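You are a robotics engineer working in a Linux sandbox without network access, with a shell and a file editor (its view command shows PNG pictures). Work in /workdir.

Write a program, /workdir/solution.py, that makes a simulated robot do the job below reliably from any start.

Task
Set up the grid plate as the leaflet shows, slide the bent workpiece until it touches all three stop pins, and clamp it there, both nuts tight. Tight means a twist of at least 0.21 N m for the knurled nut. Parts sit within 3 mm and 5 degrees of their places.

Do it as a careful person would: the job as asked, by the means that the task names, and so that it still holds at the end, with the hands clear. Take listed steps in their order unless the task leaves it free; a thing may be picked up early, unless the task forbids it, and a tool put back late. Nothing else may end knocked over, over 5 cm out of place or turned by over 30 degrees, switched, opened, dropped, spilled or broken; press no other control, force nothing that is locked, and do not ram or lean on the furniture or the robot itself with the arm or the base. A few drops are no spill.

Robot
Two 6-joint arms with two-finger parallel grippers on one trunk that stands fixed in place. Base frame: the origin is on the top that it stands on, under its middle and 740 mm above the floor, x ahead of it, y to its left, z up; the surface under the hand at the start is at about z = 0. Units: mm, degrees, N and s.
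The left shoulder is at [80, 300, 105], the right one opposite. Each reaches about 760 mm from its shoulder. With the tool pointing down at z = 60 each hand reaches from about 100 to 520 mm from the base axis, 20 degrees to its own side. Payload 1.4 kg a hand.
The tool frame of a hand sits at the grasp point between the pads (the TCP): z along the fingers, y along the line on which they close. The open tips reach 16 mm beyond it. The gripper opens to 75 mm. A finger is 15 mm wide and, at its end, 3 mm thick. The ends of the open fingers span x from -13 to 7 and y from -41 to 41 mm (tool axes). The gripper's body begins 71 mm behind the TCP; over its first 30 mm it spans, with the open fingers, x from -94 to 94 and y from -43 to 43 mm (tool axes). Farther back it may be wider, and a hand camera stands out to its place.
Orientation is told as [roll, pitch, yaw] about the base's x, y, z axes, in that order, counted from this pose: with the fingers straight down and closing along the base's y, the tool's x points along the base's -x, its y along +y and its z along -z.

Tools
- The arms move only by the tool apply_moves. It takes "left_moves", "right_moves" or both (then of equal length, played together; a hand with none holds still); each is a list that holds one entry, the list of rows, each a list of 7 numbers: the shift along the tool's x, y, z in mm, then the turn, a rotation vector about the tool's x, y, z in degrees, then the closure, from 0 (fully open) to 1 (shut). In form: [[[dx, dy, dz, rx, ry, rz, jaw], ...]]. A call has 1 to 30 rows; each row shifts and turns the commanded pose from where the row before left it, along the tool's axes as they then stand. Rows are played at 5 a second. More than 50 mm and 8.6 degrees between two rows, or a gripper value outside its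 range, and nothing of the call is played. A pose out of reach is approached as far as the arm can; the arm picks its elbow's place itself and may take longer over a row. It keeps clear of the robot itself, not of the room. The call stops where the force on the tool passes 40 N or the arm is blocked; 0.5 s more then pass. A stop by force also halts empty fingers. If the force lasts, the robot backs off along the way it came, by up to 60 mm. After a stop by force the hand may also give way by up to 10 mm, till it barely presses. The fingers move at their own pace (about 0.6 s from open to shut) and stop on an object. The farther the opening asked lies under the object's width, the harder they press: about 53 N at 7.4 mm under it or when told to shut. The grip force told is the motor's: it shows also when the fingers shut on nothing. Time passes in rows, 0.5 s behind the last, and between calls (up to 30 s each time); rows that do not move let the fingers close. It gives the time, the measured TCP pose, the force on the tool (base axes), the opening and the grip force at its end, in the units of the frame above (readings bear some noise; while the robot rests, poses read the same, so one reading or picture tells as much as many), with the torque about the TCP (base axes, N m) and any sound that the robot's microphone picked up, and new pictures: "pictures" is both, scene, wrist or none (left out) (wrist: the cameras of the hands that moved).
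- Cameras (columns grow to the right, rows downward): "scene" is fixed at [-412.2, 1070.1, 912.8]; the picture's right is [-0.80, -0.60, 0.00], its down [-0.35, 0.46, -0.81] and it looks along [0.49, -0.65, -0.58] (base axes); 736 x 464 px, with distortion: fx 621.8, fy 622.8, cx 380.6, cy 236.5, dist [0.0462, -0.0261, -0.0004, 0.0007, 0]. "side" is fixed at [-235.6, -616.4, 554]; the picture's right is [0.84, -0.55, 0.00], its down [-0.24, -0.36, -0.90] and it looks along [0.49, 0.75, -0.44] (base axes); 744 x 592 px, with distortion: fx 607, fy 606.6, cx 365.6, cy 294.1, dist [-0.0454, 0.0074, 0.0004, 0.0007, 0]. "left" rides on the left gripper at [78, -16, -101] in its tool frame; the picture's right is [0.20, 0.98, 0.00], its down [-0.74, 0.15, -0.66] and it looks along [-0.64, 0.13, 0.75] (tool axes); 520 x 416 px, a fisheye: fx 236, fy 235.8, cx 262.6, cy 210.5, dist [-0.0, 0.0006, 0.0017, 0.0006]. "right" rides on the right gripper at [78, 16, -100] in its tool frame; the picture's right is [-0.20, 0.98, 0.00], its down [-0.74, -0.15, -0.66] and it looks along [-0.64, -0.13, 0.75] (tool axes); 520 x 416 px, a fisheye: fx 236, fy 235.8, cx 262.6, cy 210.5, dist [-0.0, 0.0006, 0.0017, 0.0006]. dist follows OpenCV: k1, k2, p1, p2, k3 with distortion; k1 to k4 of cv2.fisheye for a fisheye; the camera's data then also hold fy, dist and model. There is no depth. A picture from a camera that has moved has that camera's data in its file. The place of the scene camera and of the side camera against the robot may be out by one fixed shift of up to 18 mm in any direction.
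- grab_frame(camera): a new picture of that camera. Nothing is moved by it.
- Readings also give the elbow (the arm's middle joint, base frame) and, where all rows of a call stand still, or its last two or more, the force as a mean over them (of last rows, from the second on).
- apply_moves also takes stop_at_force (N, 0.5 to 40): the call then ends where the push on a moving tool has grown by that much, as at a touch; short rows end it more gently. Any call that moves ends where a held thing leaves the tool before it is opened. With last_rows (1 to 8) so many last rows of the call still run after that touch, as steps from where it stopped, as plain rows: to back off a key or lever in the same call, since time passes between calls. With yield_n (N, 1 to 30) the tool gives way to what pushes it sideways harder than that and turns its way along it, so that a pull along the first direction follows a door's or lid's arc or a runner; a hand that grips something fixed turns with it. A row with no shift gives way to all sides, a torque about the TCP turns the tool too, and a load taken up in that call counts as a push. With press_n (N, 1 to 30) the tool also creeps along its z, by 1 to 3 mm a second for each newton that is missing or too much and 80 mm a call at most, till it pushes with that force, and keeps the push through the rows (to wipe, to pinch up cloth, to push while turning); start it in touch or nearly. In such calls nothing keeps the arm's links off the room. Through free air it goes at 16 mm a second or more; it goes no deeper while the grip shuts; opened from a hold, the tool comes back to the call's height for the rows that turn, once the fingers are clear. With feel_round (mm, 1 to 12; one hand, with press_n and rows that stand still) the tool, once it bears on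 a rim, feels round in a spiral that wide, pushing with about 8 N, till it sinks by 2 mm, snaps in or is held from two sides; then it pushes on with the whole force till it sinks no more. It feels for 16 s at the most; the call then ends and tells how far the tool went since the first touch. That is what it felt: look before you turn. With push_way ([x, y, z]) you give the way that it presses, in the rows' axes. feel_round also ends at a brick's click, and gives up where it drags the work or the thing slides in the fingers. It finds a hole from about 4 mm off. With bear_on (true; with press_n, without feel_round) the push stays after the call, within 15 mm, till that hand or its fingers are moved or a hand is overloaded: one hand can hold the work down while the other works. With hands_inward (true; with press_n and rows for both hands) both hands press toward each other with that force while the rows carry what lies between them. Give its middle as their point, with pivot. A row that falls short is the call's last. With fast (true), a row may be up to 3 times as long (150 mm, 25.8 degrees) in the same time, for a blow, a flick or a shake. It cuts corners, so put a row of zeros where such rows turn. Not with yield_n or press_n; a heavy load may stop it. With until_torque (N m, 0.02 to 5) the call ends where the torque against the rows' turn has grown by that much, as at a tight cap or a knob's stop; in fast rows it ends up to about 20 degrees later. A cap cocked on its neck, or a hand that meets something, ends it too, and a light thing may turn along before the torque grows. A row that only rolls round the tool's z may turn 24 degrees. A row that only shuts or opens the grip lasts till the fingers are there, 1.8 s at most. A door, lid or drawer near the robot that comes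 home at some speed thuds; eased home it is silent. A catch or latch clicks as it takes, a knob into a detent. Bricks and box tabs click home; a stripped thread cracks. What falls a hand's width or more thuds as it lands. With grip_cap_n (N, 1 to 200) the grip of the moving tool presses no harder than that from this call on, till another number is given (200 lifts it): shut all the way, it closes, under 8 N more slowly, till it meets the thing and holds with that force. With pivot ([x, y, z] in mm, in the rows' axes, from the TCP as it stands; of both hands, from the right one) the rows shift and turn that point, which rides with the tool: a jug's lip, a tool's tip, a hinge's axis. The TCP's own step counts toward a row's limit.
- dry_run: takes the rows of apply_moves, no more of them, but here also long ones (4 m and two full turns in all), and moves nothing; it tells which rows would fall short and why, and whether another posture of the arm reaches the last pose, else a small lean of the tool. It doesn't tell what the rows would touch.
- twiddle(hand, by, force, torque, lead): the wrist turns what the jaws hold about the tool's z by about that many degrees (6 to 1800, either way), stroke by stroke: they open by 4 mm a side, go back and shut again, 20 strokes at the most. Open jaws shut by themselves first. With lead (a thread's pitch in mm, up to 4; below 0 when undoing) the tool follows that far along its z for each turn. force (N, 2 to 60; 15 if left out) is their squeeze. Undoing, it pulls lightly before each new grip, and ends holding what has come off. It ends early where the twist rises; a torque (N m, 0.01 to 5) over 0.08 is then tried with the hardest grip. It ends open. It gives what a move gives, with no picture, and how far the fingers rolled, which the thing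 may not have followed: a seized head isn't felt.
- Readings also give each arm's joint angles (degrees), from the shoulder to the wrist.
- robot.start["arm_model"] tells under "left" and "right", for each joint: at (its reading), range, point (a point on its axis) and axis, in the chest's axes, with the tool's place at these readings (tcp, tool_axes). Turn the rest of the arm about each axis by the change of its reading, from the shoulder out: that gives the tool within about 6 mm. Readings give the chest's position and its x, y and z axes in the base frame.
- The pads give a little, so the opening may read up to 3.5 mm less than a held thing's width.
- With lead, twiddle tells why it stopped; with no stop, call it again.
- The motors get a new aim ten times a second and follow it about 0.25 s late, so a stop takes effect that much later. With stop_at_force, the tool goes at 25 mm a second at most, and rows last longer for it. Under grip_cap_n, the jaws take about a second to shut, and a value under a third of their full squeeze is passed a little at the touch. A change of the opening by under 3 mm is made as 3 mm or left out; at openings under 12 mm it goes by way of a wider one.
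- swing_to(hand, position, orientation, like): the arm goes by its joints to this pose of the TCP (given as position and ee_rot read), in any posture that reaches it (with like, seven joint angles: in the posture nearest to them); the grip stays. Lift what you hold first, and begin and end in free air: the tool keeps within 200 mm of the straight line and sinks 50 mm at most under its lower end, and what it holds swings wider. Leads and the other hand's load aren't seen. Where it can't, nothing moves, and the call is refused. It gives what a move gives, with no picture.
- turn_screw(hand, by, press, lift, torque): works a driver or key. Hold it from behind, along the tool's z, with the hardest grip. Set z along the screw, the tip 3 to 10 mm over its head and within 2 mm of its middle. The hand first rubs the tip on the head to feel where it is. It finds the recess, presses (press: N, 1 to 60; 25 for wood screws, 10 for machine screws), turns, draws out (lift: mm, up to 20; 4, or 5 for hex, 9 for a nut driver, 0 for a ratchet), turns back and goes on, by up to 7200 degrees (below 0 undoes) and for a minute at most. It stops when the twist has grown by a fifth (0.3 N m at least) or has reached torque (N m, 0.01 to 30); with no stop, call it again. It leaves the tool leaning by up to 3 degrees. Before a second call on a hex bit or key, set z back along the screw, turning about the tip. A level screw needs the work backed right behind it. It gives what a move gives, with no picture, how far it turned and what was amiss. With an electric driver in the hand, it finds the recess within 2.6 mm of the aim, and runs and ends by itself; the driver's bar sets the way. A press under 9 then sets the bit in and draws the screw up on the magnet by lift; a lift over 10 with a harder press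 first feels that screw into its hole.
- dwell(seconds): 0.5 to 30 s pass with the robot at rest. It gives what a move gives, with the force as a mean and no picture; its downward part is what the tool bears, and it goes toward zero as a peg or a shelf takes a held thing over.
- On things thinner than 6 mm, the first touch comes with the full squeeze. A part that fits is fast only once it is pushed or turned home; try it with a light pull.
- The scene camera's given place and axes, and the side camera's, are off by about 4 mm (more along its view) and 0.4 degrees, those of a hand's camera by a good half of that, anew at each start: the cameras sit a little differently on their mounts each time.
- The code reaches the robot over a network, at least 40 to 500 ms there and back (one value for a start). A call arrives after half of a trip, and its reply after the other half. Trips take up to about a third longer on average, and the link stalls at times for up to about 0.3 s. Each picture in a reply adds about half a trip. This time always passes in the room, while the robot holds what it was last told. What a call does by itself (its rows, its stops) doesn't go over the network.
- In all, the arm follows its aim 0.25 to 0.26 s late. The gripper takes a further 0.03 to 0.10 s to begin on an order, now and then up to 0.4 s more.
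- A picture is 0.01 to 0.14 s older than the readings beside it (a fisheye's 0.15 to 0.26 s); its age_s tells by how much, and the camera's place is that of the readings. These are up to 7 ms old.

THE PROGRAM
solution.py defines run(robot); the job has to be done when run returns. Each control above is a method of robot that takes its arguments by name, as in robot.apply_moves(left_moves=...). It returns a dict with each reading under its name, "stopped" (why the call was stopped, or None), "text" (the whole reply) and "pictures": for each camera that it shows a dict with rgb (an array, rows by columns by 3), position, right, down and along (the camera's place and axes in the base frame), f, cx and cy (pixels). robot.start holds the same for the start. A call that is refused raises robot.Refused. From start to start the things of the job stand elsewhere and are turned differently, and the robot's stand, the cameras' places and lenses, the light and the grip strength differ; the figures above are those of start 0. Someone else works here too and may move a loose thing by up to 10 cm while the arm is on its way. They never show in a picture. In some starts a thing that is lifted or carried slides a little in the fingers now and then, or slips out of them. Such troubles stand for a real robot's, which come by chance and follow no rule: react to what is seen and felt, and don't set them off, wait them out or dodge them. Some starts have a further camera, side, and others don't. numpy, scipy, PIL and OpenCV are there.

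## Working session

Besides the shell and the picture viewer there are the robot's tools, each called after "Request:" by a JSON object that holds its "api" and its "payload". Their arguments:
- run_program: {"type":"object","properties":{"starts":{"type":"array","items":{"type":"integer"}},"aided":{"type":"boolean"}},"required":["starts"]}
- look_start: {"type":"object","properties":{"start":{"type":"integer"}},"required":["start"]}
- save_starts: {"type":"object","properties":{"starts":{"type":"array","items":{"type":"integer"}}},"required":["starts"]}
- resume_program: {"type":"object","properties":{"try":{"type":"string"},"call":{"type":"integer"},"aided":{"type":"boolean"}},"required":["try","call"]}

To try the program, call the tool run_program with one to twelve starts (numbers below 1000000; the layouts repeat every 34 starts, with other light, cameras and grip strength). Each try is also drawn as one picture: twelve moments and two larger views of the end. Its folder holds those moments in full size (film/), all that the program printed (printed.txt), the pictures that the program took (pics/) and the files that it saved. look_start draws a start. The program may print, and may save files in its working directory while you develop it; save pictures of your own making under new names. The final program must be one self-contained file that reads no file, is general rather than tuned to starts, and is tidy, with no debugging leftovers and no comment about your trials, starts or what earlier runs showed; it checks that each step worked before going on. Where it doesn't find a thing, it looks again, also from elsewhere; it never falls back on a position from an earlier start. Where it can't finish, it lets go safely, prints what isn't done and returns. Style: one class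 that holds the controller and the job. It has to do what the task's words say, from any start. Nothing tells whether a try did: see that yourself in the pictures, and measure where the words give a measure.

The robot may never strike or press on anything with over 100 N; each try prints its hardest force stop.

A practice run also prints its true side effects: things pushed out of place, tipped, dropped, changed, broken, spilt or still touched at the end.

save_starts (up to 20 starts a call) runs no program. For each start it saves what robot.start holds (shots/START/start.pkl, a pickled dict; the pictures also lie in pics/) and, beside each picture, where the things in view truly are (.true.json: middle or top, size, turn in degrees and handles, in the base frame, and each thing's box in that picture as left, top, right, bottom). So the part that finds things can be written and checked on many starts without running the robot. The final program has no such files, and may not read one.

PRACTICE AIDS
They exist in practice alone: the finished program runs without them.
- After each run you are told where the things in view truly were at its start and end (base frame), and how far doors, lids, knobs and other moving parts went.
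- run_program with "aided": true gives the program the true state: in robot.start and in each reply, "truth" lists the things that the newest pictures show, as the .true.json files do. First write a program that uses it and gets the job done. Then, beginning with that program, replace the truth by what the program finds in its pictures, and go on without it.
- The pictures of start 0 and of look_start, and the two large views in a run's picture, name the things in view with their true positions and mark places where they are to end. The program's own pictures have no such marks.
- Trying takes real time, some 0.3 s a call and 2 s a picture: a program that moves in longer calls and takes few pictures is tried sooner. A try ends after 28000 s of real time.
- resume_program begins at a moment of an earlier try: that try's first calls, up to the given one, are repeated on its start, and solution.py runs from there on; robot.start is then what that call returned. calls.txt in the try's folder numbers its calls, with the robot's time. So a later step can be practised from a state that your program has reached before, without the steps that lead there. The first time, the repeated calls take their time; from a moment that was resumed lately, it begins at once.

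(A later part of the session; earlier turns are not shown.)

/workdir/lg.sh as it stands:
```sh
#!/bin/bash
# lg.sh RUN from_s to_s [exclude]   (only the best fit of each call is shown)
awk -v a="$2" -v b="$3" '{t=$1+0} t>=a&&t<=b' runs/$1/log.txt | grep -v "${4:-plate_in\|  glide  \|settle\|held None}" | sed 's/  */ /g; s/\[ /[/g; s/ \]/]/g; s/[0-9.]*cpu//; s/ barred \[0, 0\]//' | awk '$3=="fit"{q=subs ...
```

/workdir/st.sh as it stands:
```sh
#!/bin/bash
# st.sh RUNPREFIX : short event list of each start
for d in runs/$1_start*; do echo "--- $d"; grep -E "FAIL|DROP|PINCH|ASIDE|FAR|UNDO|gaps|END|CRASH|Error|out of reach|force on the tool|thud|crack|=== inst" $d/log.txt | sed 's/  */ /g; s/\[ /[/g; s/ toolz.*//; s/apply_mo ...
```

Request:
{"api": "run_program", "payload": {"starts": [409,411,420,421,422,427,430,438,437,423]}}

```text
start 409: the program ran to its end; ended at 1830 s after 677 calls; force stops 0; side effects: none; picture: runs/048_start409/film.png
truly, at the start (base frame, mm): rest pad middle [343.0, 701.0, 15.0], turned -95.0 degrees; rest pad middle [333.0, 452.0, 15.0], turned -34.0 degrees; rest pad middle [123.0, 479.0, 15.0], turned 110.0 degrees; stop pin middle [183.0, 704.0, 28.0], turned -130.0 degrees; stop pin middle [438.0, 615.0, 28.0], turned -137.0 degrees; stop pin middle [152.0, 315.0, 28.0], turned -48.0 degrees; bent steel workpiece middle [487.0, 9.0, 17.0], turned 8.0 degrees; spacer sleeve middle [462.0, 317.0, 9.0], turned -136.0 degrees; clamp strap middle [284.0, -36.0, 5.0], turned -7.0 degrees; spacer sleeve middle [63.0, -78.0, 9.0], turned -88.0 degrees; clamp strap middle [320.0, -200.0, 5.0], turned -161.0 degrees; knurled nut middle [36.0, 102.0, 9.0], turned -74.0 degrees; knurled nut middle [141.0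, 236.0, 9.0], turned 104.0 degrees; leaflet middle [605.0, 321.0, 133.0], turned -93.0 degrees; parts bin middle [640.0, -220.0, 63.0], turned -87.0 degrees
truly, at the end (base frame, mm): rest pad middle [310.0, 240.0, 23.0], turned -170.0 degrees; rest pad middle [270.0, 280.0, 23.0], turned 116.0 degrees; rest pad middle [310.0, 320.0, 23.0], turned 35.0 degrees; stop pin middle [350.0, 240.0, 36.0], turned 141.0 degrees; stop pin middle [310.0, 361.0, 36.0], turned -105.0 degrees; stop pin middle [351.0, 320.0, 36.0], turned -125.0 degrees; bent steel workpiece middle [297.0, 283.0, 54.0], turned -91.0 degrees; spacer sleeve middle [229.0, 320.0, 31.0], turned 118.0 degrees; clamp strap middle [246.0, 239.0, 44.0], turned -91.0 degrees; spacer sleeve middle [230.0, 240.0, 31.0], turned 34.0 degrees; clamp strap middle [247.0, 319.0, 44.0], turned -90.0 degrees; knurled nut middle [230.0, 240.0, 58.0], turned -117.0 degrees; knurled nut middle [230.0, 320.0, 58.0], turned 78.0 degrees
The workpiece is clamped against its three pins and both nuts are tight.

start 411: the program ran to its end; ended at 1628 s after 721 calls; force stops 0; side effects: none; picture: runs/048_start411/film.png
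truly, at the start (base frame, mm): rest pad middle [331.0, 783.0, 15.0], turned -77.0 degrees; rest pad middle [343.0, 724.0, 15.0], turned -130.0 degrees; rest pad middle [90.0, 495.0, 15.0], turned -56.0 degrees; stop pin middle [474.0, 453.0, 28.0], turned 156.0 degrees; stop pin middle [279.0, 691.0, 8.0], turned -174.0 degrees; stop pin middle [442.0, 298.0, 28.0], turned 150.0 degrees; bent steel workpiece middle [338.0, -193.0, 17.0], turned -14.0 degrees; spacer sleeve middle [161.0, 122.0, 9.0], turned 58.0 degrees; clamp strap middle [146.0, 220.0, 5.0], turned -147.0 degrees; spacer sleeve middle [124.0, -171.0, 9.0], turned 87.0 degrees; clamp strap middle [307.0, -49.0, 5.0], turned 65.0 degrees; knurled nut middle [156.0, 322.0, 9.0], turned 102.0 degrees; knurled nut middle [51.0, 76.0, 9.0], turned 122.0 degrees; leaflet middle [624.0, 199.0, 133.0], turned -102.0 degrees; parts bin middle [640.0, -220.0, 63.0], turned -87.0 degrees
truly, at the end (base frame, mm): rest pad middle [270.0, 280.0, 23.0], turned 146.0 degrees; rest pad middle [310.0, 240.0, 23.0], turned -85.0 degrees; rest pad middle [310.0, 320.0, 23.0], turned -132.0 degrees; stop pin middle [310.0, 360.0, 36.0], turned -158.0 degrees; stop pin middle [351.0, 240.0, 36.0], turned 129.0 degrees; stop pin middle [350.0, 320.0, 36.0], turned 149.0 degrees; bent steel workpiece middle [298.0, 282.0, 54.0], turned -90.0 degrees; spacer sleeve middle [230.0, 320.0, 31.0], turned 117.0 degrees; clamp strap middle [246.0, 319.0, 44.0], turned -90.0 degrees; spacer sleeve middle [230.0, 240.0, 31.0], turned 72.0 degrees; clamp strap middle [246.0, 239.0, 44.0], turned -91.0 degrees; knurled nut middle [230.0, 240.0, 58.0], turned -21.0 degrees; knurled nut middle [230.0, 320.0, 58.0], turned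 97.0 degrees
The workpiece is clamped against its three pins and both nuts are tight.

start 420: the program ran to its end; ended at 1625 s after 633 calls; force stops 0; side effects: none; picture: runs/048_start420/film.png
truly, at the start (base frame, mm): rest pad middle [270.0, 220.0, 23.0], turned 45.0 degrees; rest pad middle [166.0, 338.0, 15.0], turned 168.0 degrees; rest pad middle [283.0, 624.0, 15.0], turned -137.0 degrees; stop pin middle [113.0, 456.0, 28.0], turned -12.0 degrees; stop pin middle [440.0, 595.0, 28.0], turned 59.0 degrees; stop pin middle [134.0, 205.0, 8.0], turned 66.0 degrees; bent steel workpiece middle [449.0, -74.0, 17.0], turned -95.0 degrees; spacer sleeve middle [340.0, -151.0, 9.0], turned -159.0 degrees; clamp strap middle [100.0, 39.0, 5.0], turned 9.0 degrees; spacer sleeve middle [472.0, 237.0, 9.0], turned -117.0 degrees; clamp strap middle [182.0, -274.0, 5.0], turned -152.0 degrees; knurled nut middle [196.0, -49.0, 9.0], turned -168.0 degrees; knurled nut middle [102.0, -76.0, 9.0], turned -44.0 degrees; parts bin middle [640.0, -320.0, 63.0], turned -87.0 degrees; leaflet middle [637.0, 141.0, 133.0], turned -90.0 degrees; rubber mallet middle [680.0, 620.0, 29.0], turned -82.0 degrees
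truly, at the end (base frame, mm): rest pad middle [310.0, 220.0, 23.0], turned 45.0 degrees; rest pad middle [270.0, 180.0, 23.0], turned -177.0 degrees; rest pad middle [310.0, 140.0, 23.0], turned 148.0 degrees; stop pin middle [351.0, 140.0, 36.0], turned -168.0 degrees; stop pin middle [310.0, 261.0, 36.0], turned -43.0 degrees; stop pin middle [351.0, 220.0, 36.0], turned 174.0 degrees; bent steel workpiece middle [298.0, 183.0, 54.0], turned -90.0 degrees; spacer sleeve middle [230.0, 140.0, 31.0], turned -151.0 degrees; clamp strap middle [240.0, 126.0, 44.0], turned -146.0 degrees; spacer sleeve middle [230.0, 220.0, 31.0], turned 138.0 degrees; clamp strap middle [247.0, 220.0, 44.0], turned -89.0 degrees; knurled nut middle [230.0, 220.0, 58.0], turned -126.0 degrees; knurled nut middle [230.0, 140.0, 58.0], turned 15.0 degrees
The workpiece is clamped against its three pins and both nuts are tight.

start 421: the program ran to its end; ended at 1461 s after 575 calls; force stops 0; side effects: none; picture: runs/048_start421/film.png
truly, at the start (base frame, mm): rest pad middle [113.0, 572.0, 15.0], turned 152.0 degrees; rest pad middle [249.0, 610.0, 15.0], turned 154.0 degrees; rest pad middle [134.0, 160.0, 15.0], turned 82.0 degrees; stop pin middle [424.0, 499.0, 28.0], turned -104.0 degrees; stop pin middle [152.0, 307.0, 28.0], turned -172.0 degrees; stop pin middle [344.0, 368.0, 28.0], turned 20.0 degrees; bent steel workpiece middle [448.0, -72.0, 17.0], turned -1.0 degrees; spacer sleeve middle [130.0, 232.0, 9.0], turned -126.0 degrees; clamp strap middle [445.0, 39.0, 5.0], turned 15.0 degrees; spacer sleeve middle [321.0, -19.0, 9.0], turned 141.0 degrees; clamp strap middle [400.0, -281.0, 5.0], turned 55.0 degrees; knurled nut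 middle [321.0, -127.0, 9.0], turned -180.0 degrees; knurled nut middle [451.0, -168.0, 9.0], turned 56.0 degrees; leaflet middle [617.0, 216.0, 133.0], turned -89.0 degrees; parts bin middle [640.0, -320.0, 63.0], turned -87.0 degrees; rubber mallet middle [680.0, 620.0, 29.0], turned -82.0 degrees
truly, at the end (base frame, mm): rest pad middle [270.0, 180.0, 23.0], turned 47.0 degrees; rest pad middle [310.0, 220.0, 23.0], turned 80.0 degrees; rest pad middle [310.0, 140.0, 23.0], turned 114.0 degrees; stop pin middle [351.0, 140.0, 36.0], turned -168.0 degrees; stop pin middle [351.0, 220.0, 36.0], turned 170.0 degrees; stop pin middle [310.0, 261.0, 36.0], turned -38.0 degrees; bent steel workpiece middle [298.0, 183.0, 54.0], turned -90.0 degrees; spacer sleeve middle [230.0, 141.0, 31.0], turned -171.0 degrees; clamp strap middle [247.0, 141.0, 44.0], turned -89.0 degrees; spacer sleeve middle [230.0, 220.0, 31.0], turned 81.0 degrees; clamp strap middle [247.0, 219.0, 44.0], turned -90.0 degrees; knurled nut middle [230.0, 220.0, 58.0], turned -115.0 degrees; knurled nut middle [230.0, 140.0, 58.0], turned 135.0 degrees
The workpiece is clamped against its three pins and both nuts are tight.

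start 422: the program ran to its end; ended at 1407 s after 544 calls; force stops 0; side effects: none; picture: runs/048_start422/film.png
truly, at the start (base frame, mm): rest pad middle [342.0, 268.0, 15.0], turned 105.0 degrees; rest pad middle [142.0, 244.0, 15.0], turned -147.0 degrees; rest pad middle [198.0, 249.0, 15.0], turned 160.0 degrees; stop pin middle [150.0, 415.0, 28.0], turned -127.0 degrees; stop pin middle [465.0, 63.0, 28.0], turned 110.0 degrees; stop pin middle [431.0, 231.0, 28.0], turned -20.0 degrees; bent steel workpiece middle [306.0, -329.0, 17.0], turned -88.0 degrees; spacer sleeve middle [161.0, -214.0, 9.0], turned -43.0 degrees; clamp strap middle [383.0, -160.0, 5.0], turned -131.0 degrees; spacer sleeve middle [145.0, 95.0, 9.0], turned 35.0 degrees; clamp strap middle [137.0, -10.0, 5.0], turned 131.0 degrees; knurled nut middle [167.0, -296.0, 9.0], turned 67.0 degrees; knurled nut middle [301.0, -131.0, 9.0], turned 61.0 degrees; parts bin middle [640.0, -420.0, 63.0], turned -87.0 degrees; leaflet middle [620.0, 97.0, 133.0], turned -81.0 degrees; rubber mallet middle [680.0, 520.0, 29.0], turned -82.0 degrees
truly, at the end (base frame, mm): rest pad middle [310.0, 40.0, 23.0], turned 150.0 degrees; rest pad middle [270.0, 80.0, 23.0], turned -86.0 degrees; rest pad middle [310.0, 120.0, 23.0], turned -141.0 degrees; stop pin middle [350.0, 40.0, 36.0], turned -146.0 degrees; stop pin middle [310.0, 161.0, 36.0], turned 79.0 degrees; stop pin middle [351.0, 120.0, 36.0], turned -51.0 degrees; bent steel workpiece middle [298.0, 83.0, 54.0], turned -90.0 degrees; spacer sleeve middle [230.0, 41.0, 31.0], turned 137.0 degrees; clamp strap middle [247.0, 39.0, 44.0], turned -90.0 degrees; spacer sleeve middle [230.0, 119.0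, 31.0], turned 109.0 degrees; clamp strap middle [247.0, 119.0, 44.0], turned -90.0 degrees; knurled nut middle [230.0, 40.0, 58.0], turned 86.0 degrees; knurled nut middle [230.0, 120.0, 58.0], turned -13.0 degrees
The workpiece is clamped against its three pins and both nuts are tight.

start 427: the program ran to its end; ended at 1552 s after 594 calls; force stops 0; side effects: none; picture: runs/048_start427/film.png
truly, at the start (base frame, mm): rest pad middle [270.0, 120.0, 23.0], turned 124.0 degrees; rest pad middle [133.0, 387.0, 15.0], turned 147.0 degrees; rest pad middle [144.0, 83.0, 15.0], turned -62.0 degrees; stop pin middle [475.0, 229.0, 28.0], turned 92.0 degrees; stop pin middle [98.0, 112.0, 28.0], turned -145.0 degrees; stop pin middle [188.0, 454.0, 28.0], turned -88.0 degrees; bent steel workpiece middle [380.0, -177.0, 17.0], turned -173.0 degrees; spacer sleeve middle [198.0, -213.0, 9.0], turned -110.0 degrees; clamp strap middle [110.0, -165.0, 5.0], turned 137.0 degrees; spacer sleeve middle [266.0, -137.0, 9.0], turned -84.0 degrees; clamp strap middle [353.0, -308.0, 5.0], turned 134.0 degrees; knurled nut middle [151.0, -300.0, 9.0], turned 123.0 degrees; knurled nut middle [281.0, -282.0, 9.0], turned -172.0 degrees; parts bin middle [640.0, -420.0, 63.0], turned -87.0 degrees; rubber mallet middle [680.0, 520.0, 29.0], turned -82.0 degrees; leaflet middle [617.0, 16.0, 133.0], turned -88.0 degrees
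truly, at the end (base frame, mm): rest pad middle [310.0, 120.0, 23.0], turned 139.0 degrees; rest pad middle [310.0, 40.0, 23.0], turned 117.0 degrees; rest pad middle [270.0, 80.0, 23.0], turned 80.0 degrees; stop pin middle [310.0, 161.0, 36.0], turned 34.0 degrees; stop pin middle [351.0, 40.0, 36.0], turned -101.0 degrees; stop pin middle [351.0, 120.0, 36.0], turned -165.0 degrees; bent steel workpiece middle [298.0, 83.0, 54.0], turned -90.0 degrees; spacer sleeve middle [229.0, 120.0, 31.0], turned -21.0 degrees; clamp strap middle [246.0, 40.0, 44.0], turned -90.0 degrees; spacer sleeve middle [230.0, 40.0, 31.0], turned 21.0 degrees; clamp strap middle [246.0, 121.0, 44.0], turned -89.0 degrees; knurled nut middle [230.0, 40.0, 58.0], turned 53.0 degrees; knurled nut middle [230.0, 120.0, 58.0], turned -17.0 degrees
The workpiece is clamped against its three pins and both nuts are tight.

start 430: the program ran to its end; ended at 1390 s after 574 calls; force stops 0; side effects: none; picture: runs/048_start430/film.png
truly, at the start (base frame, mm): rest pad middle [148.0, 246.0, 15.0], turned 1.0 degrees; rest pad middle [149.0, 336.0, 15.0], turned 45.0 degrees; rest pad middle [438.0, 7.0, 15.0], turned -152.0 degrees; stop pin middle [338.0, 240.0, 28.0], turned -118.0 degrees; stop pin middle [222.0, 330.0, 28.0], turned 142.0 degrees; stop pin middle [159.0, 128.0, 28.0], turned -130.0 degrees; bent steel workpiece middle [512.0, -350.0, 17.0], turned -148.0 degrees; spacer sleeve middle [397.0, -453.0, 9.0], turned 107.0 degrees; clamp strap middle [47.0, -438.0, 5.0], turned -30.0 degrees; spacer sleeve middle [443.0, -106.0, 9.0], turned 107.0 degrees; clamp strap middle [138.0, -445.0, 5.0], turned 177.0 degrees; knurled nut middle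 [258.0, -312.0, 9.0], turned -69.0 degrees; knurled nut middle [48.0, -153.0, 9.0], turned -80.0 degrees; rubber mallet middle [630.0, 370.0, 29.0], turned -82.0 degrees; leaflet middle [580.0, -44.0, 133.0], turned -91.0 degrees; parts bin middle [590.0, -570.0, 63.0], turned -87.0 degrees
truly, at the end (base frame, mm): rest pad middle [220.0, -70.0, 23.0], turned 60.0 degrees; rest pad middle [260.0, -110.0, 23.0], turned 30.0 degrees; rest pad middle [260.0, -30.0, 23.0], turned -167.0 degrees; stop pin middle [301.0, -30.0, 36.0], turned -146.0 degrees; stop pin middle [301.0, -110.0, 36.0], turned 54.0 degrees; stop pin middle [260.0, 10.0, 36.0], turned -129.0 degrees; bent steel workpiece middle [248.0, -68.0, 54.0], turned -90.0 degrees; spacer sleeve middle [180.0, -109.0, 31.0], turned 72.0 degrees; clamp strap middle [196.0, -29.0, 44.0], turned -89.0 degrees; spacer sleeve middle [180.0, -30.0, 31.0], turned -134.0 degrees; clamp strap middle [196.0, -109.0, 44.0], turned -90.0 degrees; knurled nut middle [180.0, -110.0, 58.0], turned -167.0 degrees; parts bin middle [590.0, -570.0, 63.0], turned -87.0 degrees
The workpiece is clamped against its three pins and both nuts are tight.

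start 438: the program did not end by itself; ended at 158 s after 55 calls; force stops 0; side effects: none; picture: runs/048_start438/film.png
truly, at the start (base frame, mm): rest pad middle [453.0, 470.0, 15.0], turned 179.0 degrees; rest pad middle [94.0, 424.0, 15.0], turned 107.0 degrees; rest pad middle [157.0, 293.0, 15.0], turned -114.0 degrees; stop pin middle [128.0, 530.0, 28.0], turned -47.0 degrees; stop pin middle [206.0, 474.0, 28.0], turned 147.0 degrees; stop pin middle [481.0, 221.0, 28.0], turned -151.0 degrees; bent steel workpiece middle [385.0, 29.0, 17.0], turned 154.0 degrees; spacer sleeve middle [118.0, 42.0, 9.0], turned -178.0 degrees; clamp strap middle [141.0, 182.0, 5.0], turned 173.0 degrees; spacer sleeve middle [387.0, -115.0, 9.0], turned -57.0 degrees; clamp strap middle [434.0, -220.0, 5.0], turned 105.0 degrees; knurled nut middle [243.0, -63.0, 9.0], turned -8.0 degrees; knurled nut middle [174.0, 18.0, 9.0], turned 172.0 degrees; leaflet middle [611.0, 310.0, 133.0], turned -90.0 degrees; parts bin middle [640.0, -220.0, 63.0], turned -87.0 degrees
truly, at the end (base frame, mm): rest pad middle [453.0, 470.0, 15.0], turned 179.0 degrees; rest pad middle [94.0, 424.0, 15.0], turned 107.0 degrees; rest pad middle [157.0, 293.0, 15.0], turned -114.0 degrees; stop pin middle [128.0, 530.0, 28.0], turned -47.0 degrees; stop pin middle [206.0, 474.0, 28.0], turned 147.0 degrees; stop pin middle [481.0, 221.0, 28.0], turned -151.0 degrees; bent steel workpiece middle [385.0, 29.0, 17.0], turned 154.0 degrees; spacer sleeve middle [118.0, 42.0, 9.0], turned -178.0 degrees; clamp strap middle [141.0, 182.0, 5.0], turned 173.0 degrees; spacer sleeve middle [387.0, -115.0, 9.0], turned -57.0 degrees; clamp strap middle [434.0,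 -220.0, 5.0], turned 105.0 degrees; knurled nut middle [243.0, -63.0, 9.0], turned -8.0 degrees; knurled nut middle [174.0, 18.0, 9.0], turned 172.0 degrees; leaflet middle [611.0, 310.0, 133.0], turned -90.0 degrees

start 437: the program ran to its end; ended at 1535 s after 502 calls; force stops 0; side effects: none; picture: runs/048_start437/film.png
truly, at the start (base frame, mm): rest pad middle [411.0, 327.0, 15.0], turned 173.0 degrees; rest pad middle [464.0, 23.0, 13.0], turned -90.0 degrees; rest pad middle [124.0, -30.0, 15.0], turned 19.0 degrees; stop pin middle [80.0, 153.0, 8.0], turned 6.0 degrees; stop pin middle [452.0, 213.0, 28.0], turned 99.0 degrees; stop pin middle [161.0, 203.0, 28.0], turned 106.0 degrees; bent steel workpiece middle [339.0, -268.0, 17.0], turned -92.0 degrees; spacer sleeve middle [244.0, -398.0, 9.0], turned -114.0 degrees; clamp strap middle [380.0, -419.0, 5.0], turned -67.0 degrees; spacer sleeve middle [445.0, -69.0, 9.0], turned -55.0 degrees; clamp strap middle [181.0, -242.0, 5.0], turned -110.0 degrees; knurled nut middle [186.0, -300.0, 9.0], turned -107.0 degrees; knurled nut middle [82.0, -93.0, 9.0], turned 154.0 degrees; leaflet middle [594.0, -64.0, 133.0], turned -84.0 degrees; rubber mallet middle [680.0, 420.0, 29.0], turned -82.0 degrees; parts bin middle [640.0, -520.0, 63.0], turned -87.0 degrees
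truly, at the end (base frame, mm): rest pad middle [310.0, -60.0, 23.0], turned 113.0 degrees; rest pad middle [270.0, -20.0, 23.0], turned 138.0 degrees; rest pad middle [310.0, 20.0, 23.0], turned 50.0 degrees; stop pin middle [351.0, -60.0, 36.0], turned -49.0 degrees; stop pin middle [310.0, 60.0, 36.0], turned 54.0 degrees; stop pin middle [351.0, 20.0, 36.0], turned 47.0 degrees; bent steel workpiece middle [298.0, -18.0, 54.0], turned -90.0 degrees; spacer sleeve middle [231.0, -60.0, 31.0], turned -84.0 degrees; clamp strap middle [247.0, -60.0, 44.0], turned -90.0 degrees; spacer sleeve middle [230.0, 20.0, 31.0], turned -40.0 degrees; clamp strap middle [247.0, 20.0, 44.0], turned -91.0 degrees; knurled nut middle [230.0, 20.0, 58.0], turned -47.0 degrees; knurled nut middle [230.0, -60.0, 58.0], turned 82.0 degrees
The workpiece is clamped against its three pins and both nuts are tight.

start 423: the program ran to its end; ended at 1430 s after 538 calls; force stops 0; side effects: none; picture: runs/048_start423/film.png
truly, at the start (base frame, mm): rest pad middle [497.0, 188.0, 15.0], turned -119.0 degrees; rest pad middle [377.0, 55.0, 13.0], turned -2.0 degrees; rest pad middle [469.0, 246.0, 15.0], turned 119.0 degrees; stop pin middle [151.0, 221.0, 28.0], turned 77.0 degrees; stop pin middle [233.0, 265.0, 28.0], turned 19.0 degrees; stop pin middle [186.0, 169.0, 28.0], turned 60.0 degrees; bent steel workpiece middle [429.0, -405.0, 17.0], turned -155.0 degrees; spacer sleeve middle [457.0, -223.0, 9.0], turned 10.0 degrees; clamp strap middle [109.0, -416.0, 5.0], turned 59.0 degrees; spacer sleeve middle [458.0, -107.0, 9.0], turned 67.0 degrees; clamp strap middle [214.0, -349.0, 5.0], turned -34.0 degrees; knurled nut middle [151.0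, -151.0, 9.0], turned 90.0 degrees; knurled nut middle [280.0, -377.0, 9.0], turned 111.0 degrees; leaflet middle [625.0, -89.0, 133.0], turned -93.0 degrees; rubber mallet middle [680.0, 320.0, 29.0], turned -82.0 degrees; parts bin middle [640.0, -620.0, 63.0], turned -87.0 degrees
truly, at the end (base frame, mm): rest pad middle [310.0, -80.0, 23.0], turned -164.0 degrees; rest pad middle [270.0, -120.0, 23.0], turned 55.0 degrees; rest pad middle [310.0, -160.0, 23.0], turned 59.0 degrees; stop pin middle [351.0, -80.0, 36.0], turned -120.0 degrees; stop pin middle [351.0, -160.0, 36.0], turned -86.0 degrees; stop pin middle [310.0, -40.0, 36.0], turned -14.0 degrees; bent steel workpiece middle [298.0, -118.0, 54.0], turned -90.0 degrees; spacer sleeve middle [230.0, -160.0, 31.0], turned 26.0 degrees; clamp strap middle [247.0, -81.0, 44.0], turned -90.0 degrees; spacer sleeve middle [230.0, -80.0, 31.0], turned 52.0 degrees; clamp strap middle [247.0, -159.0, 44.0], turned -90.0 degrees; knurled nut middle [230.0, -80.0, 58.0], turned 61.0 degrees; knurled nut middle [230.0, -160.0, 58.0], turned 102.0 degrees
The workpiece is clamped against its three pins and both nuts are tight.
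```

```bash
cd /workdir; cat runs/048_start438/printed.txt | tail -5; tail -3 runs/048_start438/log.txt | cut -c1-200; ls runs/048_start438; dmesg 2>/dev/null | tail -3; N=12 ./st.sh 048 | sed 's/\[[0-9]*s [a-z]* [A-G][0-9]\] //g' | grep -v '^$' | cut -c1-110
```

```text
calls.txt
film
film.png
log.txt
pics
printed.txt
solution.py
--- runs/048_start409
579s #237 PINCH pin left cost 4.0 w 14 
685s #251 ASIDE [232. 402.5 99.5] 
868s #327 gaps 62 [-0.65, -0.96, -0.57] 
1332s #530 gaps 94 [-1.13, -1.03, 0.58] 
1342s #533 gaps 95 [-0.22, -1.91, -0.35] 
1810s #673 gaps 102 [-1.03, -1.09, 0.63] 
1822s #676 gaps 103 [-0.27, -1.93, -0.39] 
1830s #677 END cpu 190 rss 490 views 104 
--- runs/048_start411
672s #245 gaps 58 [-0.7, -0.74, -0.6] 
1125s #531 PINCH nut left cost 5.5 w 24 
1153s #545 ASIDE [168.3 514. 63.4] 
1197s #569 gaps 95 [-0.36, -0.11, -0.47] 
1623s #720 gaps 102 [-0.3, -0.15, -0.51] 
1628s #721 END cpu 194 rss 476 views 103 
--- runs/048_start420
622s #226 gaps 51 [-0.4, -0.82, -0.86] 
990s #392 gaps 81 [0.38, -0.21, -0.06] 
1408s #523 gaps 88 [0.62, 0.04, 0.2] 
1419s #526 gaps 89 [1.43, -0.72, -0.97] 
1471s #548 gaps 92 [0.66, -0.05, 0.19] 
1475s #550 gaps 93 False 
1485s #553 gaps 94 [1.45, -0.77, -0.93] 
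1515s #571 gaps 97 [-0.52, -0.9, -1.32] 
1621s #632 gaps 104 [-0.46, -0.31, -0.55] 
1625s #633 END cpu 153 rss 505 views 105 
--- runs/048_start421
411s #171 left hand out of reach, approached as far as the arm can: row 1 (row 1: the arm would meet the robot
572s #243 gaps 50 [-0.65, -1.22, -1.28] 
944s #400 INSPECT FAILED sleeve 0.64 [278.5 -154.7 9.4] t90 y0 
1019s #440 gaps 88 [-0.96, -0.93, -0.86] 
1456s #574 gaps 95 [-0.54, -0.59, -0.48] 
1460s #575 END cpu 159 rss 459 views 96 
--- runs/048_start422
570s #225 gaps 50 [-1.02, -0.95, -1.29] 
977s #410 gaps 80 [-0.9, -0.65, -0.5] 
1401s #543 gaps 87 [-0.86, -0.56, -0.31] 
1407s #544 END cpu 151 rss 462 views 88 
--- runs/048_start423
434s #160 SEAT FAILED pad 10 lean 53 (0.2,0.1>-2.7) (-1.6,1.2>-0.0) (0.4,-1.6>-3.1) (1.9,1.7>-2.4) (-3.6,-0.6>
434s #160 PUT FAILED D2 grip [19.4 -0.2 25.5] 
717s #271 gaps 54 [-0.09, -1.06, -0.73] 
982s #404 gaps 79 [0.08, -1.06, -0.72] 
1420s #536 gaps 86 [-0.12, -1.0, -0.67] 
1430s #538 END cpu 144 rss 495 views 87 
--- runs/048_start427
725s #269 PUT FAILED D3 grip [4.2 44. 34.1] 
784s #297 gaps 72 [-1.06, -0.98, -1.32] 
1113s #455 gaps 101 [-1.18, -0.97, -1.26] 
1547s #593 gaps 108 [-1.22, -0.73, -0.95] 
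1552s #594 END cpu 188 rss 448 views 109 
--- runs/048_start430
297s #125 SEAT FAILED pad 10 lean 37 (0.3,0.1>-4.6) (-1.4,0.9>-4.3) (0.1,-1.6>-2.9) (1.6,1.3>-3.8) (-5.3,-1.0>
297s #125 PUT FAILED E3 grip [-15.8 0.3 29. ] 
607s #245 gaps 51 [-0.24, -1.28, -1.04] 
681s #275 INSPECT FAILED sleeve 0.46 [310. 430. 9.4] t90 y0 
972s #439 gaps 78 [-0.12, -1.19, -0.97] 
1380s #572 gaps 85 [-0.25, -1.18, -0.91] 
1390s #574 END cpu 156 rss 459 views 86 
--- runs/048_start437
709s #232 gaps 54 [0.22, -0.62, -0.54] 
1054s #371 gaps 81 [0.34, -0.66, -0.7] 
1528s #501 gaps 88 [0.26, -0.35, -0.3] 
1535s #502 END cpu 145 rss 500 views 89 
--- runs/048_start438
```

```bash
cd /workdir && grep -n "installed\|twist_tight\|tighten\|TIGHTEN\|SEAT strap\|SEAT nut\|free_turn\|offset" runs/048_start420/log.txt | tail -32 | cut -c1-230
```

```text
495:1408s #523   offset 88 [ 0.2 -0.2 -0.1  0.5  0.1 -0. ]
499:1419s #526   offset 89 [ 0.9  1.   0.3 -0.3  0.2  0.3]
501:1419s #526 free_turn left [-172.5] 13
502:1419s #526 free_turn right [] 0
503:1422s #529 free_turn left [-172.5] 30
504:1422s #529 free_turn right [] 0
506:1441s #537 free_turn left [172.5] 30
507:1441s #537 free_turn right [] 0
511:1471s #548   offset 92 [-0.8 -0.9 -0.1  0.3 -0.  -0.3]
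517:1485s #553   offset 94 [ 0.8  0.9  0.3 -0.6  0.   0.3]
533:1515s #571   offset 97 [ 0.2 -1.5 -0.9  1.5  0.4  0.3]
535:1515s #571 free_turn left [-172.5] 13
536:1515s #571 free_turn right [] 0
537:1518s #574 free_turn left [-172.5] 30
538:1518s #574 free_turn right [] 0
541:1553s #589 twist_tight False h 0.0 0.0/-0.09 1.7/0.11 2.8/0.40 3.6/0.39 4.1/0.44 3.9/0.61 4.5/0.60 4.4/0.55 4.5/0.57 0.3/-0.03
543:1565s #597 twist_tight True h 0.0 0.0/-0.15 2.4/0.28 3.7/0.41 4.8/0.54 0.2/-0.17
544:1569s #599 tighten
548:1569s #600   offset 99 [ 0.3  0.2  1.3  0.4 -0.6 -0. ]
550:1569s #600 free_turn left [172.5] 30
551:1569s #600 free_turn right [] 0
554:1598s #613 twist_tight True h 0.0 0.0/-0.17 2.4/0.20 3.9/0.52 4.8/0.63 0.2/-0.12
555:1602s #615 tighten
560:1602s #616   offset 101 [ 0.5  0.3  1.6  0.4 -0.6 -0.1]
562:1602s #616 free_turn left [-172.5] 13
563:1602s #616 free_turn right [] 0
564:1602s #618 free_turn left [-172.5] 30
565:1602s #618 free_turn right [] 0
568:1614s #627 twist_tight True h 0.0 0.0/-0.19 2.3/0.13 3.8/0.34 5.0/0.54 0.3/-0.17
569:1618s #629 tighten
574:1618s #630   offset 103 [ 0.5  0.   1.1  0.3 -0.6 -0. ]
578:1621s #632   offset 104 [ 0.  -0.7 -0.4  0.6  0.1 -0.1]
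```

```bash
cd /workdir && cat runs/048_start438/calls.txt | tail -3; W=165 ./lg.sh 048_start420 985 1530 | grep -v "  fit\|plate_in\|free_turn\|settle" | cut -c1-165 | head -60; python show.py 048_start420 81f 88f 92f 97f 99f 104f
```

```text
53 153.8 s grab_frame
54 157.5 s apply_moves
55 157.8 s grab_frame
986s #390 fit v80 nut q=0.84 [0.1 0.3 0.5 -0.3 0. -0.1 0.1] at [227.5 141. 67.8]
986s #390 offset 80 [-0.3 0.1 0.5 0. -0.3 -0.1]
986s #390 sits nut
986s #390 === installed nut E1
990s #392 fit v81 workpiece q=0.93 [-0.7 -0.8 -0.2 -0.1 0.1 -0.1 0.] at [295. 181.7 38.2]
990s #392 offset 81 [0.8 -0.7 -0.2 -0.1 -0.1 -0.1]
990s #392 gaps 81 [0.38, -0.21, -0.06]
1172s #437 apply_moves | left joints allow a turn about the tool's z of: [230.0, -20.0] stopped in row 3 (left hand): the torque grew by the amount asked; the comman
1184s #447 twist_tight True h 0.0 0.0/-0.13 2.3/0.14 3.4/0.33 3.8/0.44 4.2/0.39 4.1/0.44 4.2/0.51 4.2/0.54 4.4/0.55 4.9/0.57 0.4/-0.09
1188s #449 tighten
1188s #450 fit v83 nut q=0.89 [0.1 -0.6 1.7 -0.7 -0.1 -0. -0.1] at [228.5 220.3 61.7]
1188s #450 offset 83 [0.7 0.1 1.7 0.1 -0.7 -0.]
1188s #450 sits nut
1370s #495 apply_moves | left joints allow a turn about the tool's z of: [230.0, -20.0] stopped in row 4 (left hand): the torque grew by the amount asked; the comman
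1381s #504 twist_tight True h 0.0 0.0/-0.11 2.3/0.28 3.4/0.40 3.9/0.46 4.1/0.49 4.2/0.55 4.5/0.53 4.1/0.62 4.6/0.59 0.3/-0.12
1385s #506 tighten
1385s #507 fit v85 nut q=0.81 [-0.2 -0. 1.2 -0.6 0.1 -0. 0.] at [228. 140. 61.6]
1385s #507 offset 85 [0.1 -0.2 1.2 -0.1 -0.6 0.]
1385s #507 sits nut
1394s #514 apply_moves | left joints allow a turn about the tool's z of: [240.0, 0.0] stopped in row 2 (left hand): the torque grew by the amount asked; the commande
1401s #518 twist_tight True h 0.0 0.0/-0.31 2.7/0.25 4.1/0.43 4.9/0.64 0.3/-0.33
1405s #520 tighten
1405s #521 fit v87 nut q=0.84 [-0. -0.4 1.2 -0.5 -0.3 -0.1 -0.1] at [229. 220.7 61.6]
1405s #521 offset 87 [0.5 0.1 1.2 0.3 -0.5 -0.1]
1405s #521 sits nut
1408s #523 fit v88 workpiece q=0.93 [-0.2 -0.2 -0.1 0.1 -0.5 -0. 0.1] at [296.2 181.5 37.7]
1408s #523 offset 88 [0.2 -0.2 -0.1 0.5 0.1 -0.]
1408s #523 gaps 88 [0.62, 0.04, 0.2]
1419s #526 fit v89 workpiece q=0.90 [1. -0.9 0.3 0.2 0.3 0.3 0.] at [297.2 184. 36.8]
1419s #526 offset 89 [0.9 1. 0.3 -0.3 0.2 0.3]
1419s #526 gaps 89 [1.43, -0.72, -0.97]
1471s #548 fit v92 workpiece q=0.94 [-0.9 0.8 -0.1 -0. -0.3 -0.3 0.1] at [296.1 181.8 37.7]
1471s #548 offset 92 [-0.8 -0.9 -0.1 0.3 -0. -0.3]
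1471s #548 gaps 92 [0.66, -0.05, 0.19]
1475s #550 gaps 93 False
1485s #553 fit v94 workpiece q=0.91 [0.9 -0.9 0.3 0. 0.6 0.3 0.] at [296.7 182.8 36.7]
1485s #553 offset 94 [0.8 0.9 0.3 -0.6 0. 0.3]
1485s #553 gaps 94 [1.45, -0.77, -0.93]
1485s #553 plan workpiece left cost 5.3 stop None [296.2 181.4 36.3] axis [-0. -0. 1.] toolz [0. 0. -1.] q [-29. 17. 11. -26. -0. -61.] skew 0 
1489s #555 fit v95 workpiece q=0.95 [0.1 0.5 -0.1 -0.3 -0.2 -0.2 0.1] at [296.3 181.8 37.3]
1495s #558 grasp True w 1.6 [-2.4 -44. 26.6]
1495s #559 fit v96 workpiece q=0.93 [-0.1 0.1 0.2 0.3 -0.3 -0.2 0.] at [296.9 181.6 37.5]
1515s #571 fit v97 workpiece q=0.95 [-1.6 -0.3 -0.9 0.4 -1.5 0.3 0.1] at [297.3 184.7 37.8]
1515s #571 offset 97 [0.2 -1.5 -0.9 1.5 0.4 0.3]
1515s #571 gaps 97 [-0.52, -0.9, -1.32]
```

View /workdir/tmp/a.png

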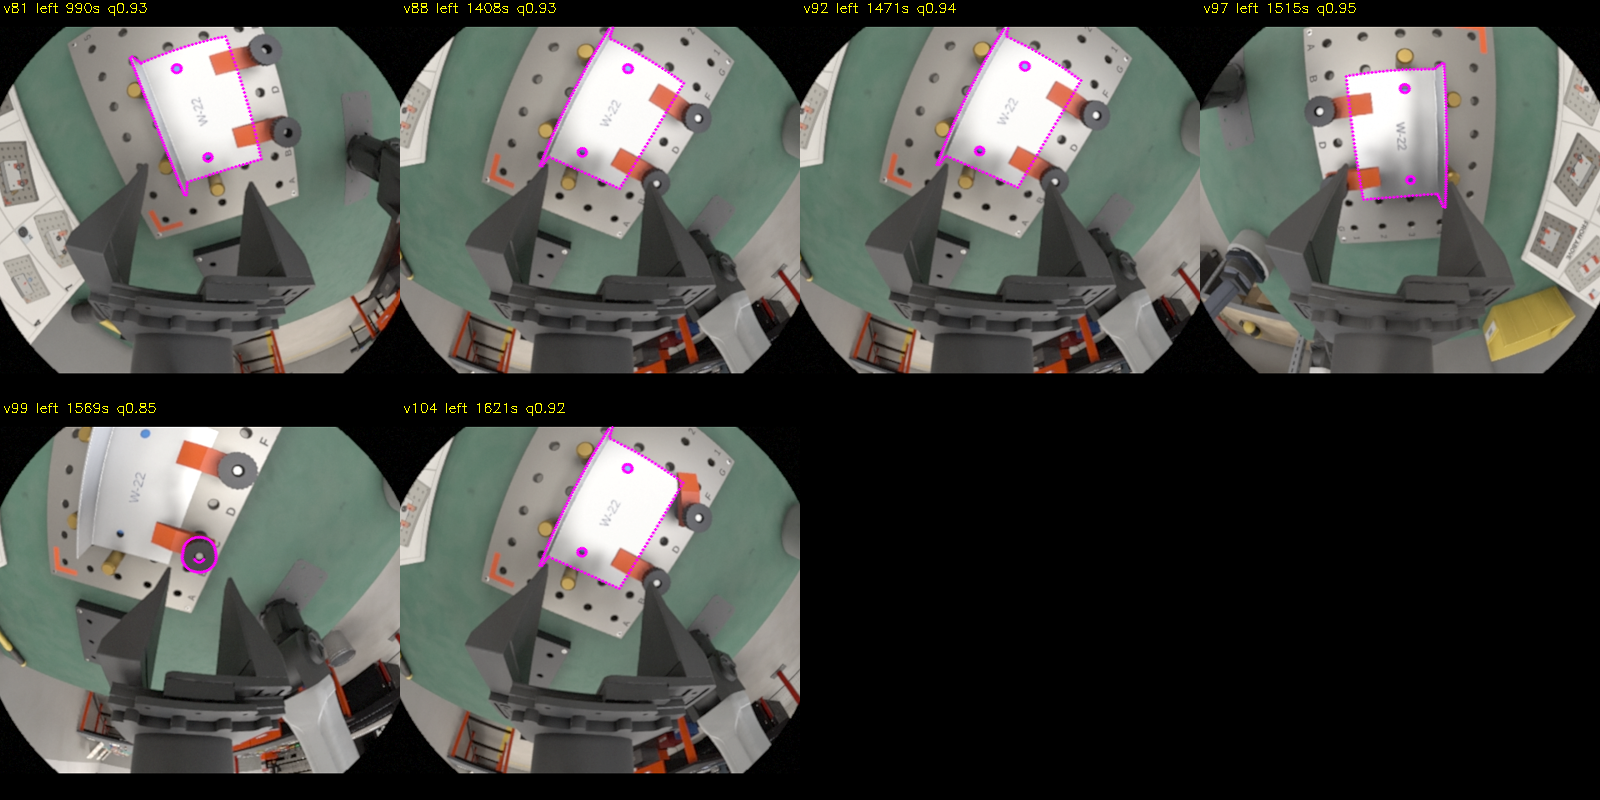

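```bash
cd /workdir && W=400 ./lg.sh 048_start420 1518 1605 | grep -v "free_turn" | cut -c1-330 | head -30; sed -n '600,616p' runs/048_start420/calls.txt | tr '\n' ';'; python show.py 048_start420 84f 85f 91f 100f 101f 103f
```

```text
1532s #580 apply_moves | left joints allow a turn about the tool's z of: [40.0, -210.0] stopped in row 30 (left hand): the torque grew by the amount asked; the commanded pose is now the measured one
1553s #589 twist_tight False h 0.0 0.0/-0.09 1.7/0.11 2.8/0.40 3.6/0.39 4.1/0.44 3.9/0.61 4.5/0.60 4.4/0.55 4.5/0.57 0.3/-0.03
1560s #593 apply_moves | left joints allow a turn about the tool's z of: [250.0, 0.0] stopped in row 2 (left hand): the torque grew by the amount asked; the commanded pose is now the measured one
1565s #597 twist_tight True h 0.0 0.0/-0.15 2.4/0.28 3.7/0.41 4.8/0.54 0.2/-0.17
1569s #599 tighten
1569s #600 fit v99 nut q=0.85 [0.2 -0.2 1.3 -0.6 -0.4 -0. -0.1] at [229. 220.1 61.4]
1569s #600 offset 99 [0.3 0.2 1.3 0.4 -0.6 -0.]
1569s #600 sits nut
1593s #609 apply_moves | left joints allow a turn about the tool's z of: [240.0, 0.0] stopped in row 2 (left hand): the torque grew by the amount asked; the commanded pose is now the measured one
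1598s #613 twist_tight True h 0.0 0.0/-0.17 2.4/0.20 3.9/0.52 4.8/0.63 0.2/-0.12
1602s #615 tighten
1602s #616 fit v101 nut q=0.72 [0.2 -0.4 1.6 -0.6 -0.4 -0.1 -0.1] at [228.1 139.4 61.9]
1602s #616 offset 101 [0.5 0.3 1.6 0.4 -0.6 -0.1]
1602s #616 sits nut
600 1569.3 s grab_frame;601 1571.5 s apply_moves;602 1571.7 s grab_frame;603 1574.3 s apply_moves;604 1575.9 s apply_moves;605 1585.5 s apply_moves;606 1587.0 s apply_moves;607 1591.0 s apply_moves;608 1592.8 s apply_moves;609 1594.0 s apply_moves;610 1595.0 s apply_moves;611 1596.0 s apply_moves;612 1597.0 s apply_moves;613 1598.0 s apply_moves;614 1599.7 s apply_moves;615 1601.7 s apply_moves;616 1602.0 s grab_frame;
```

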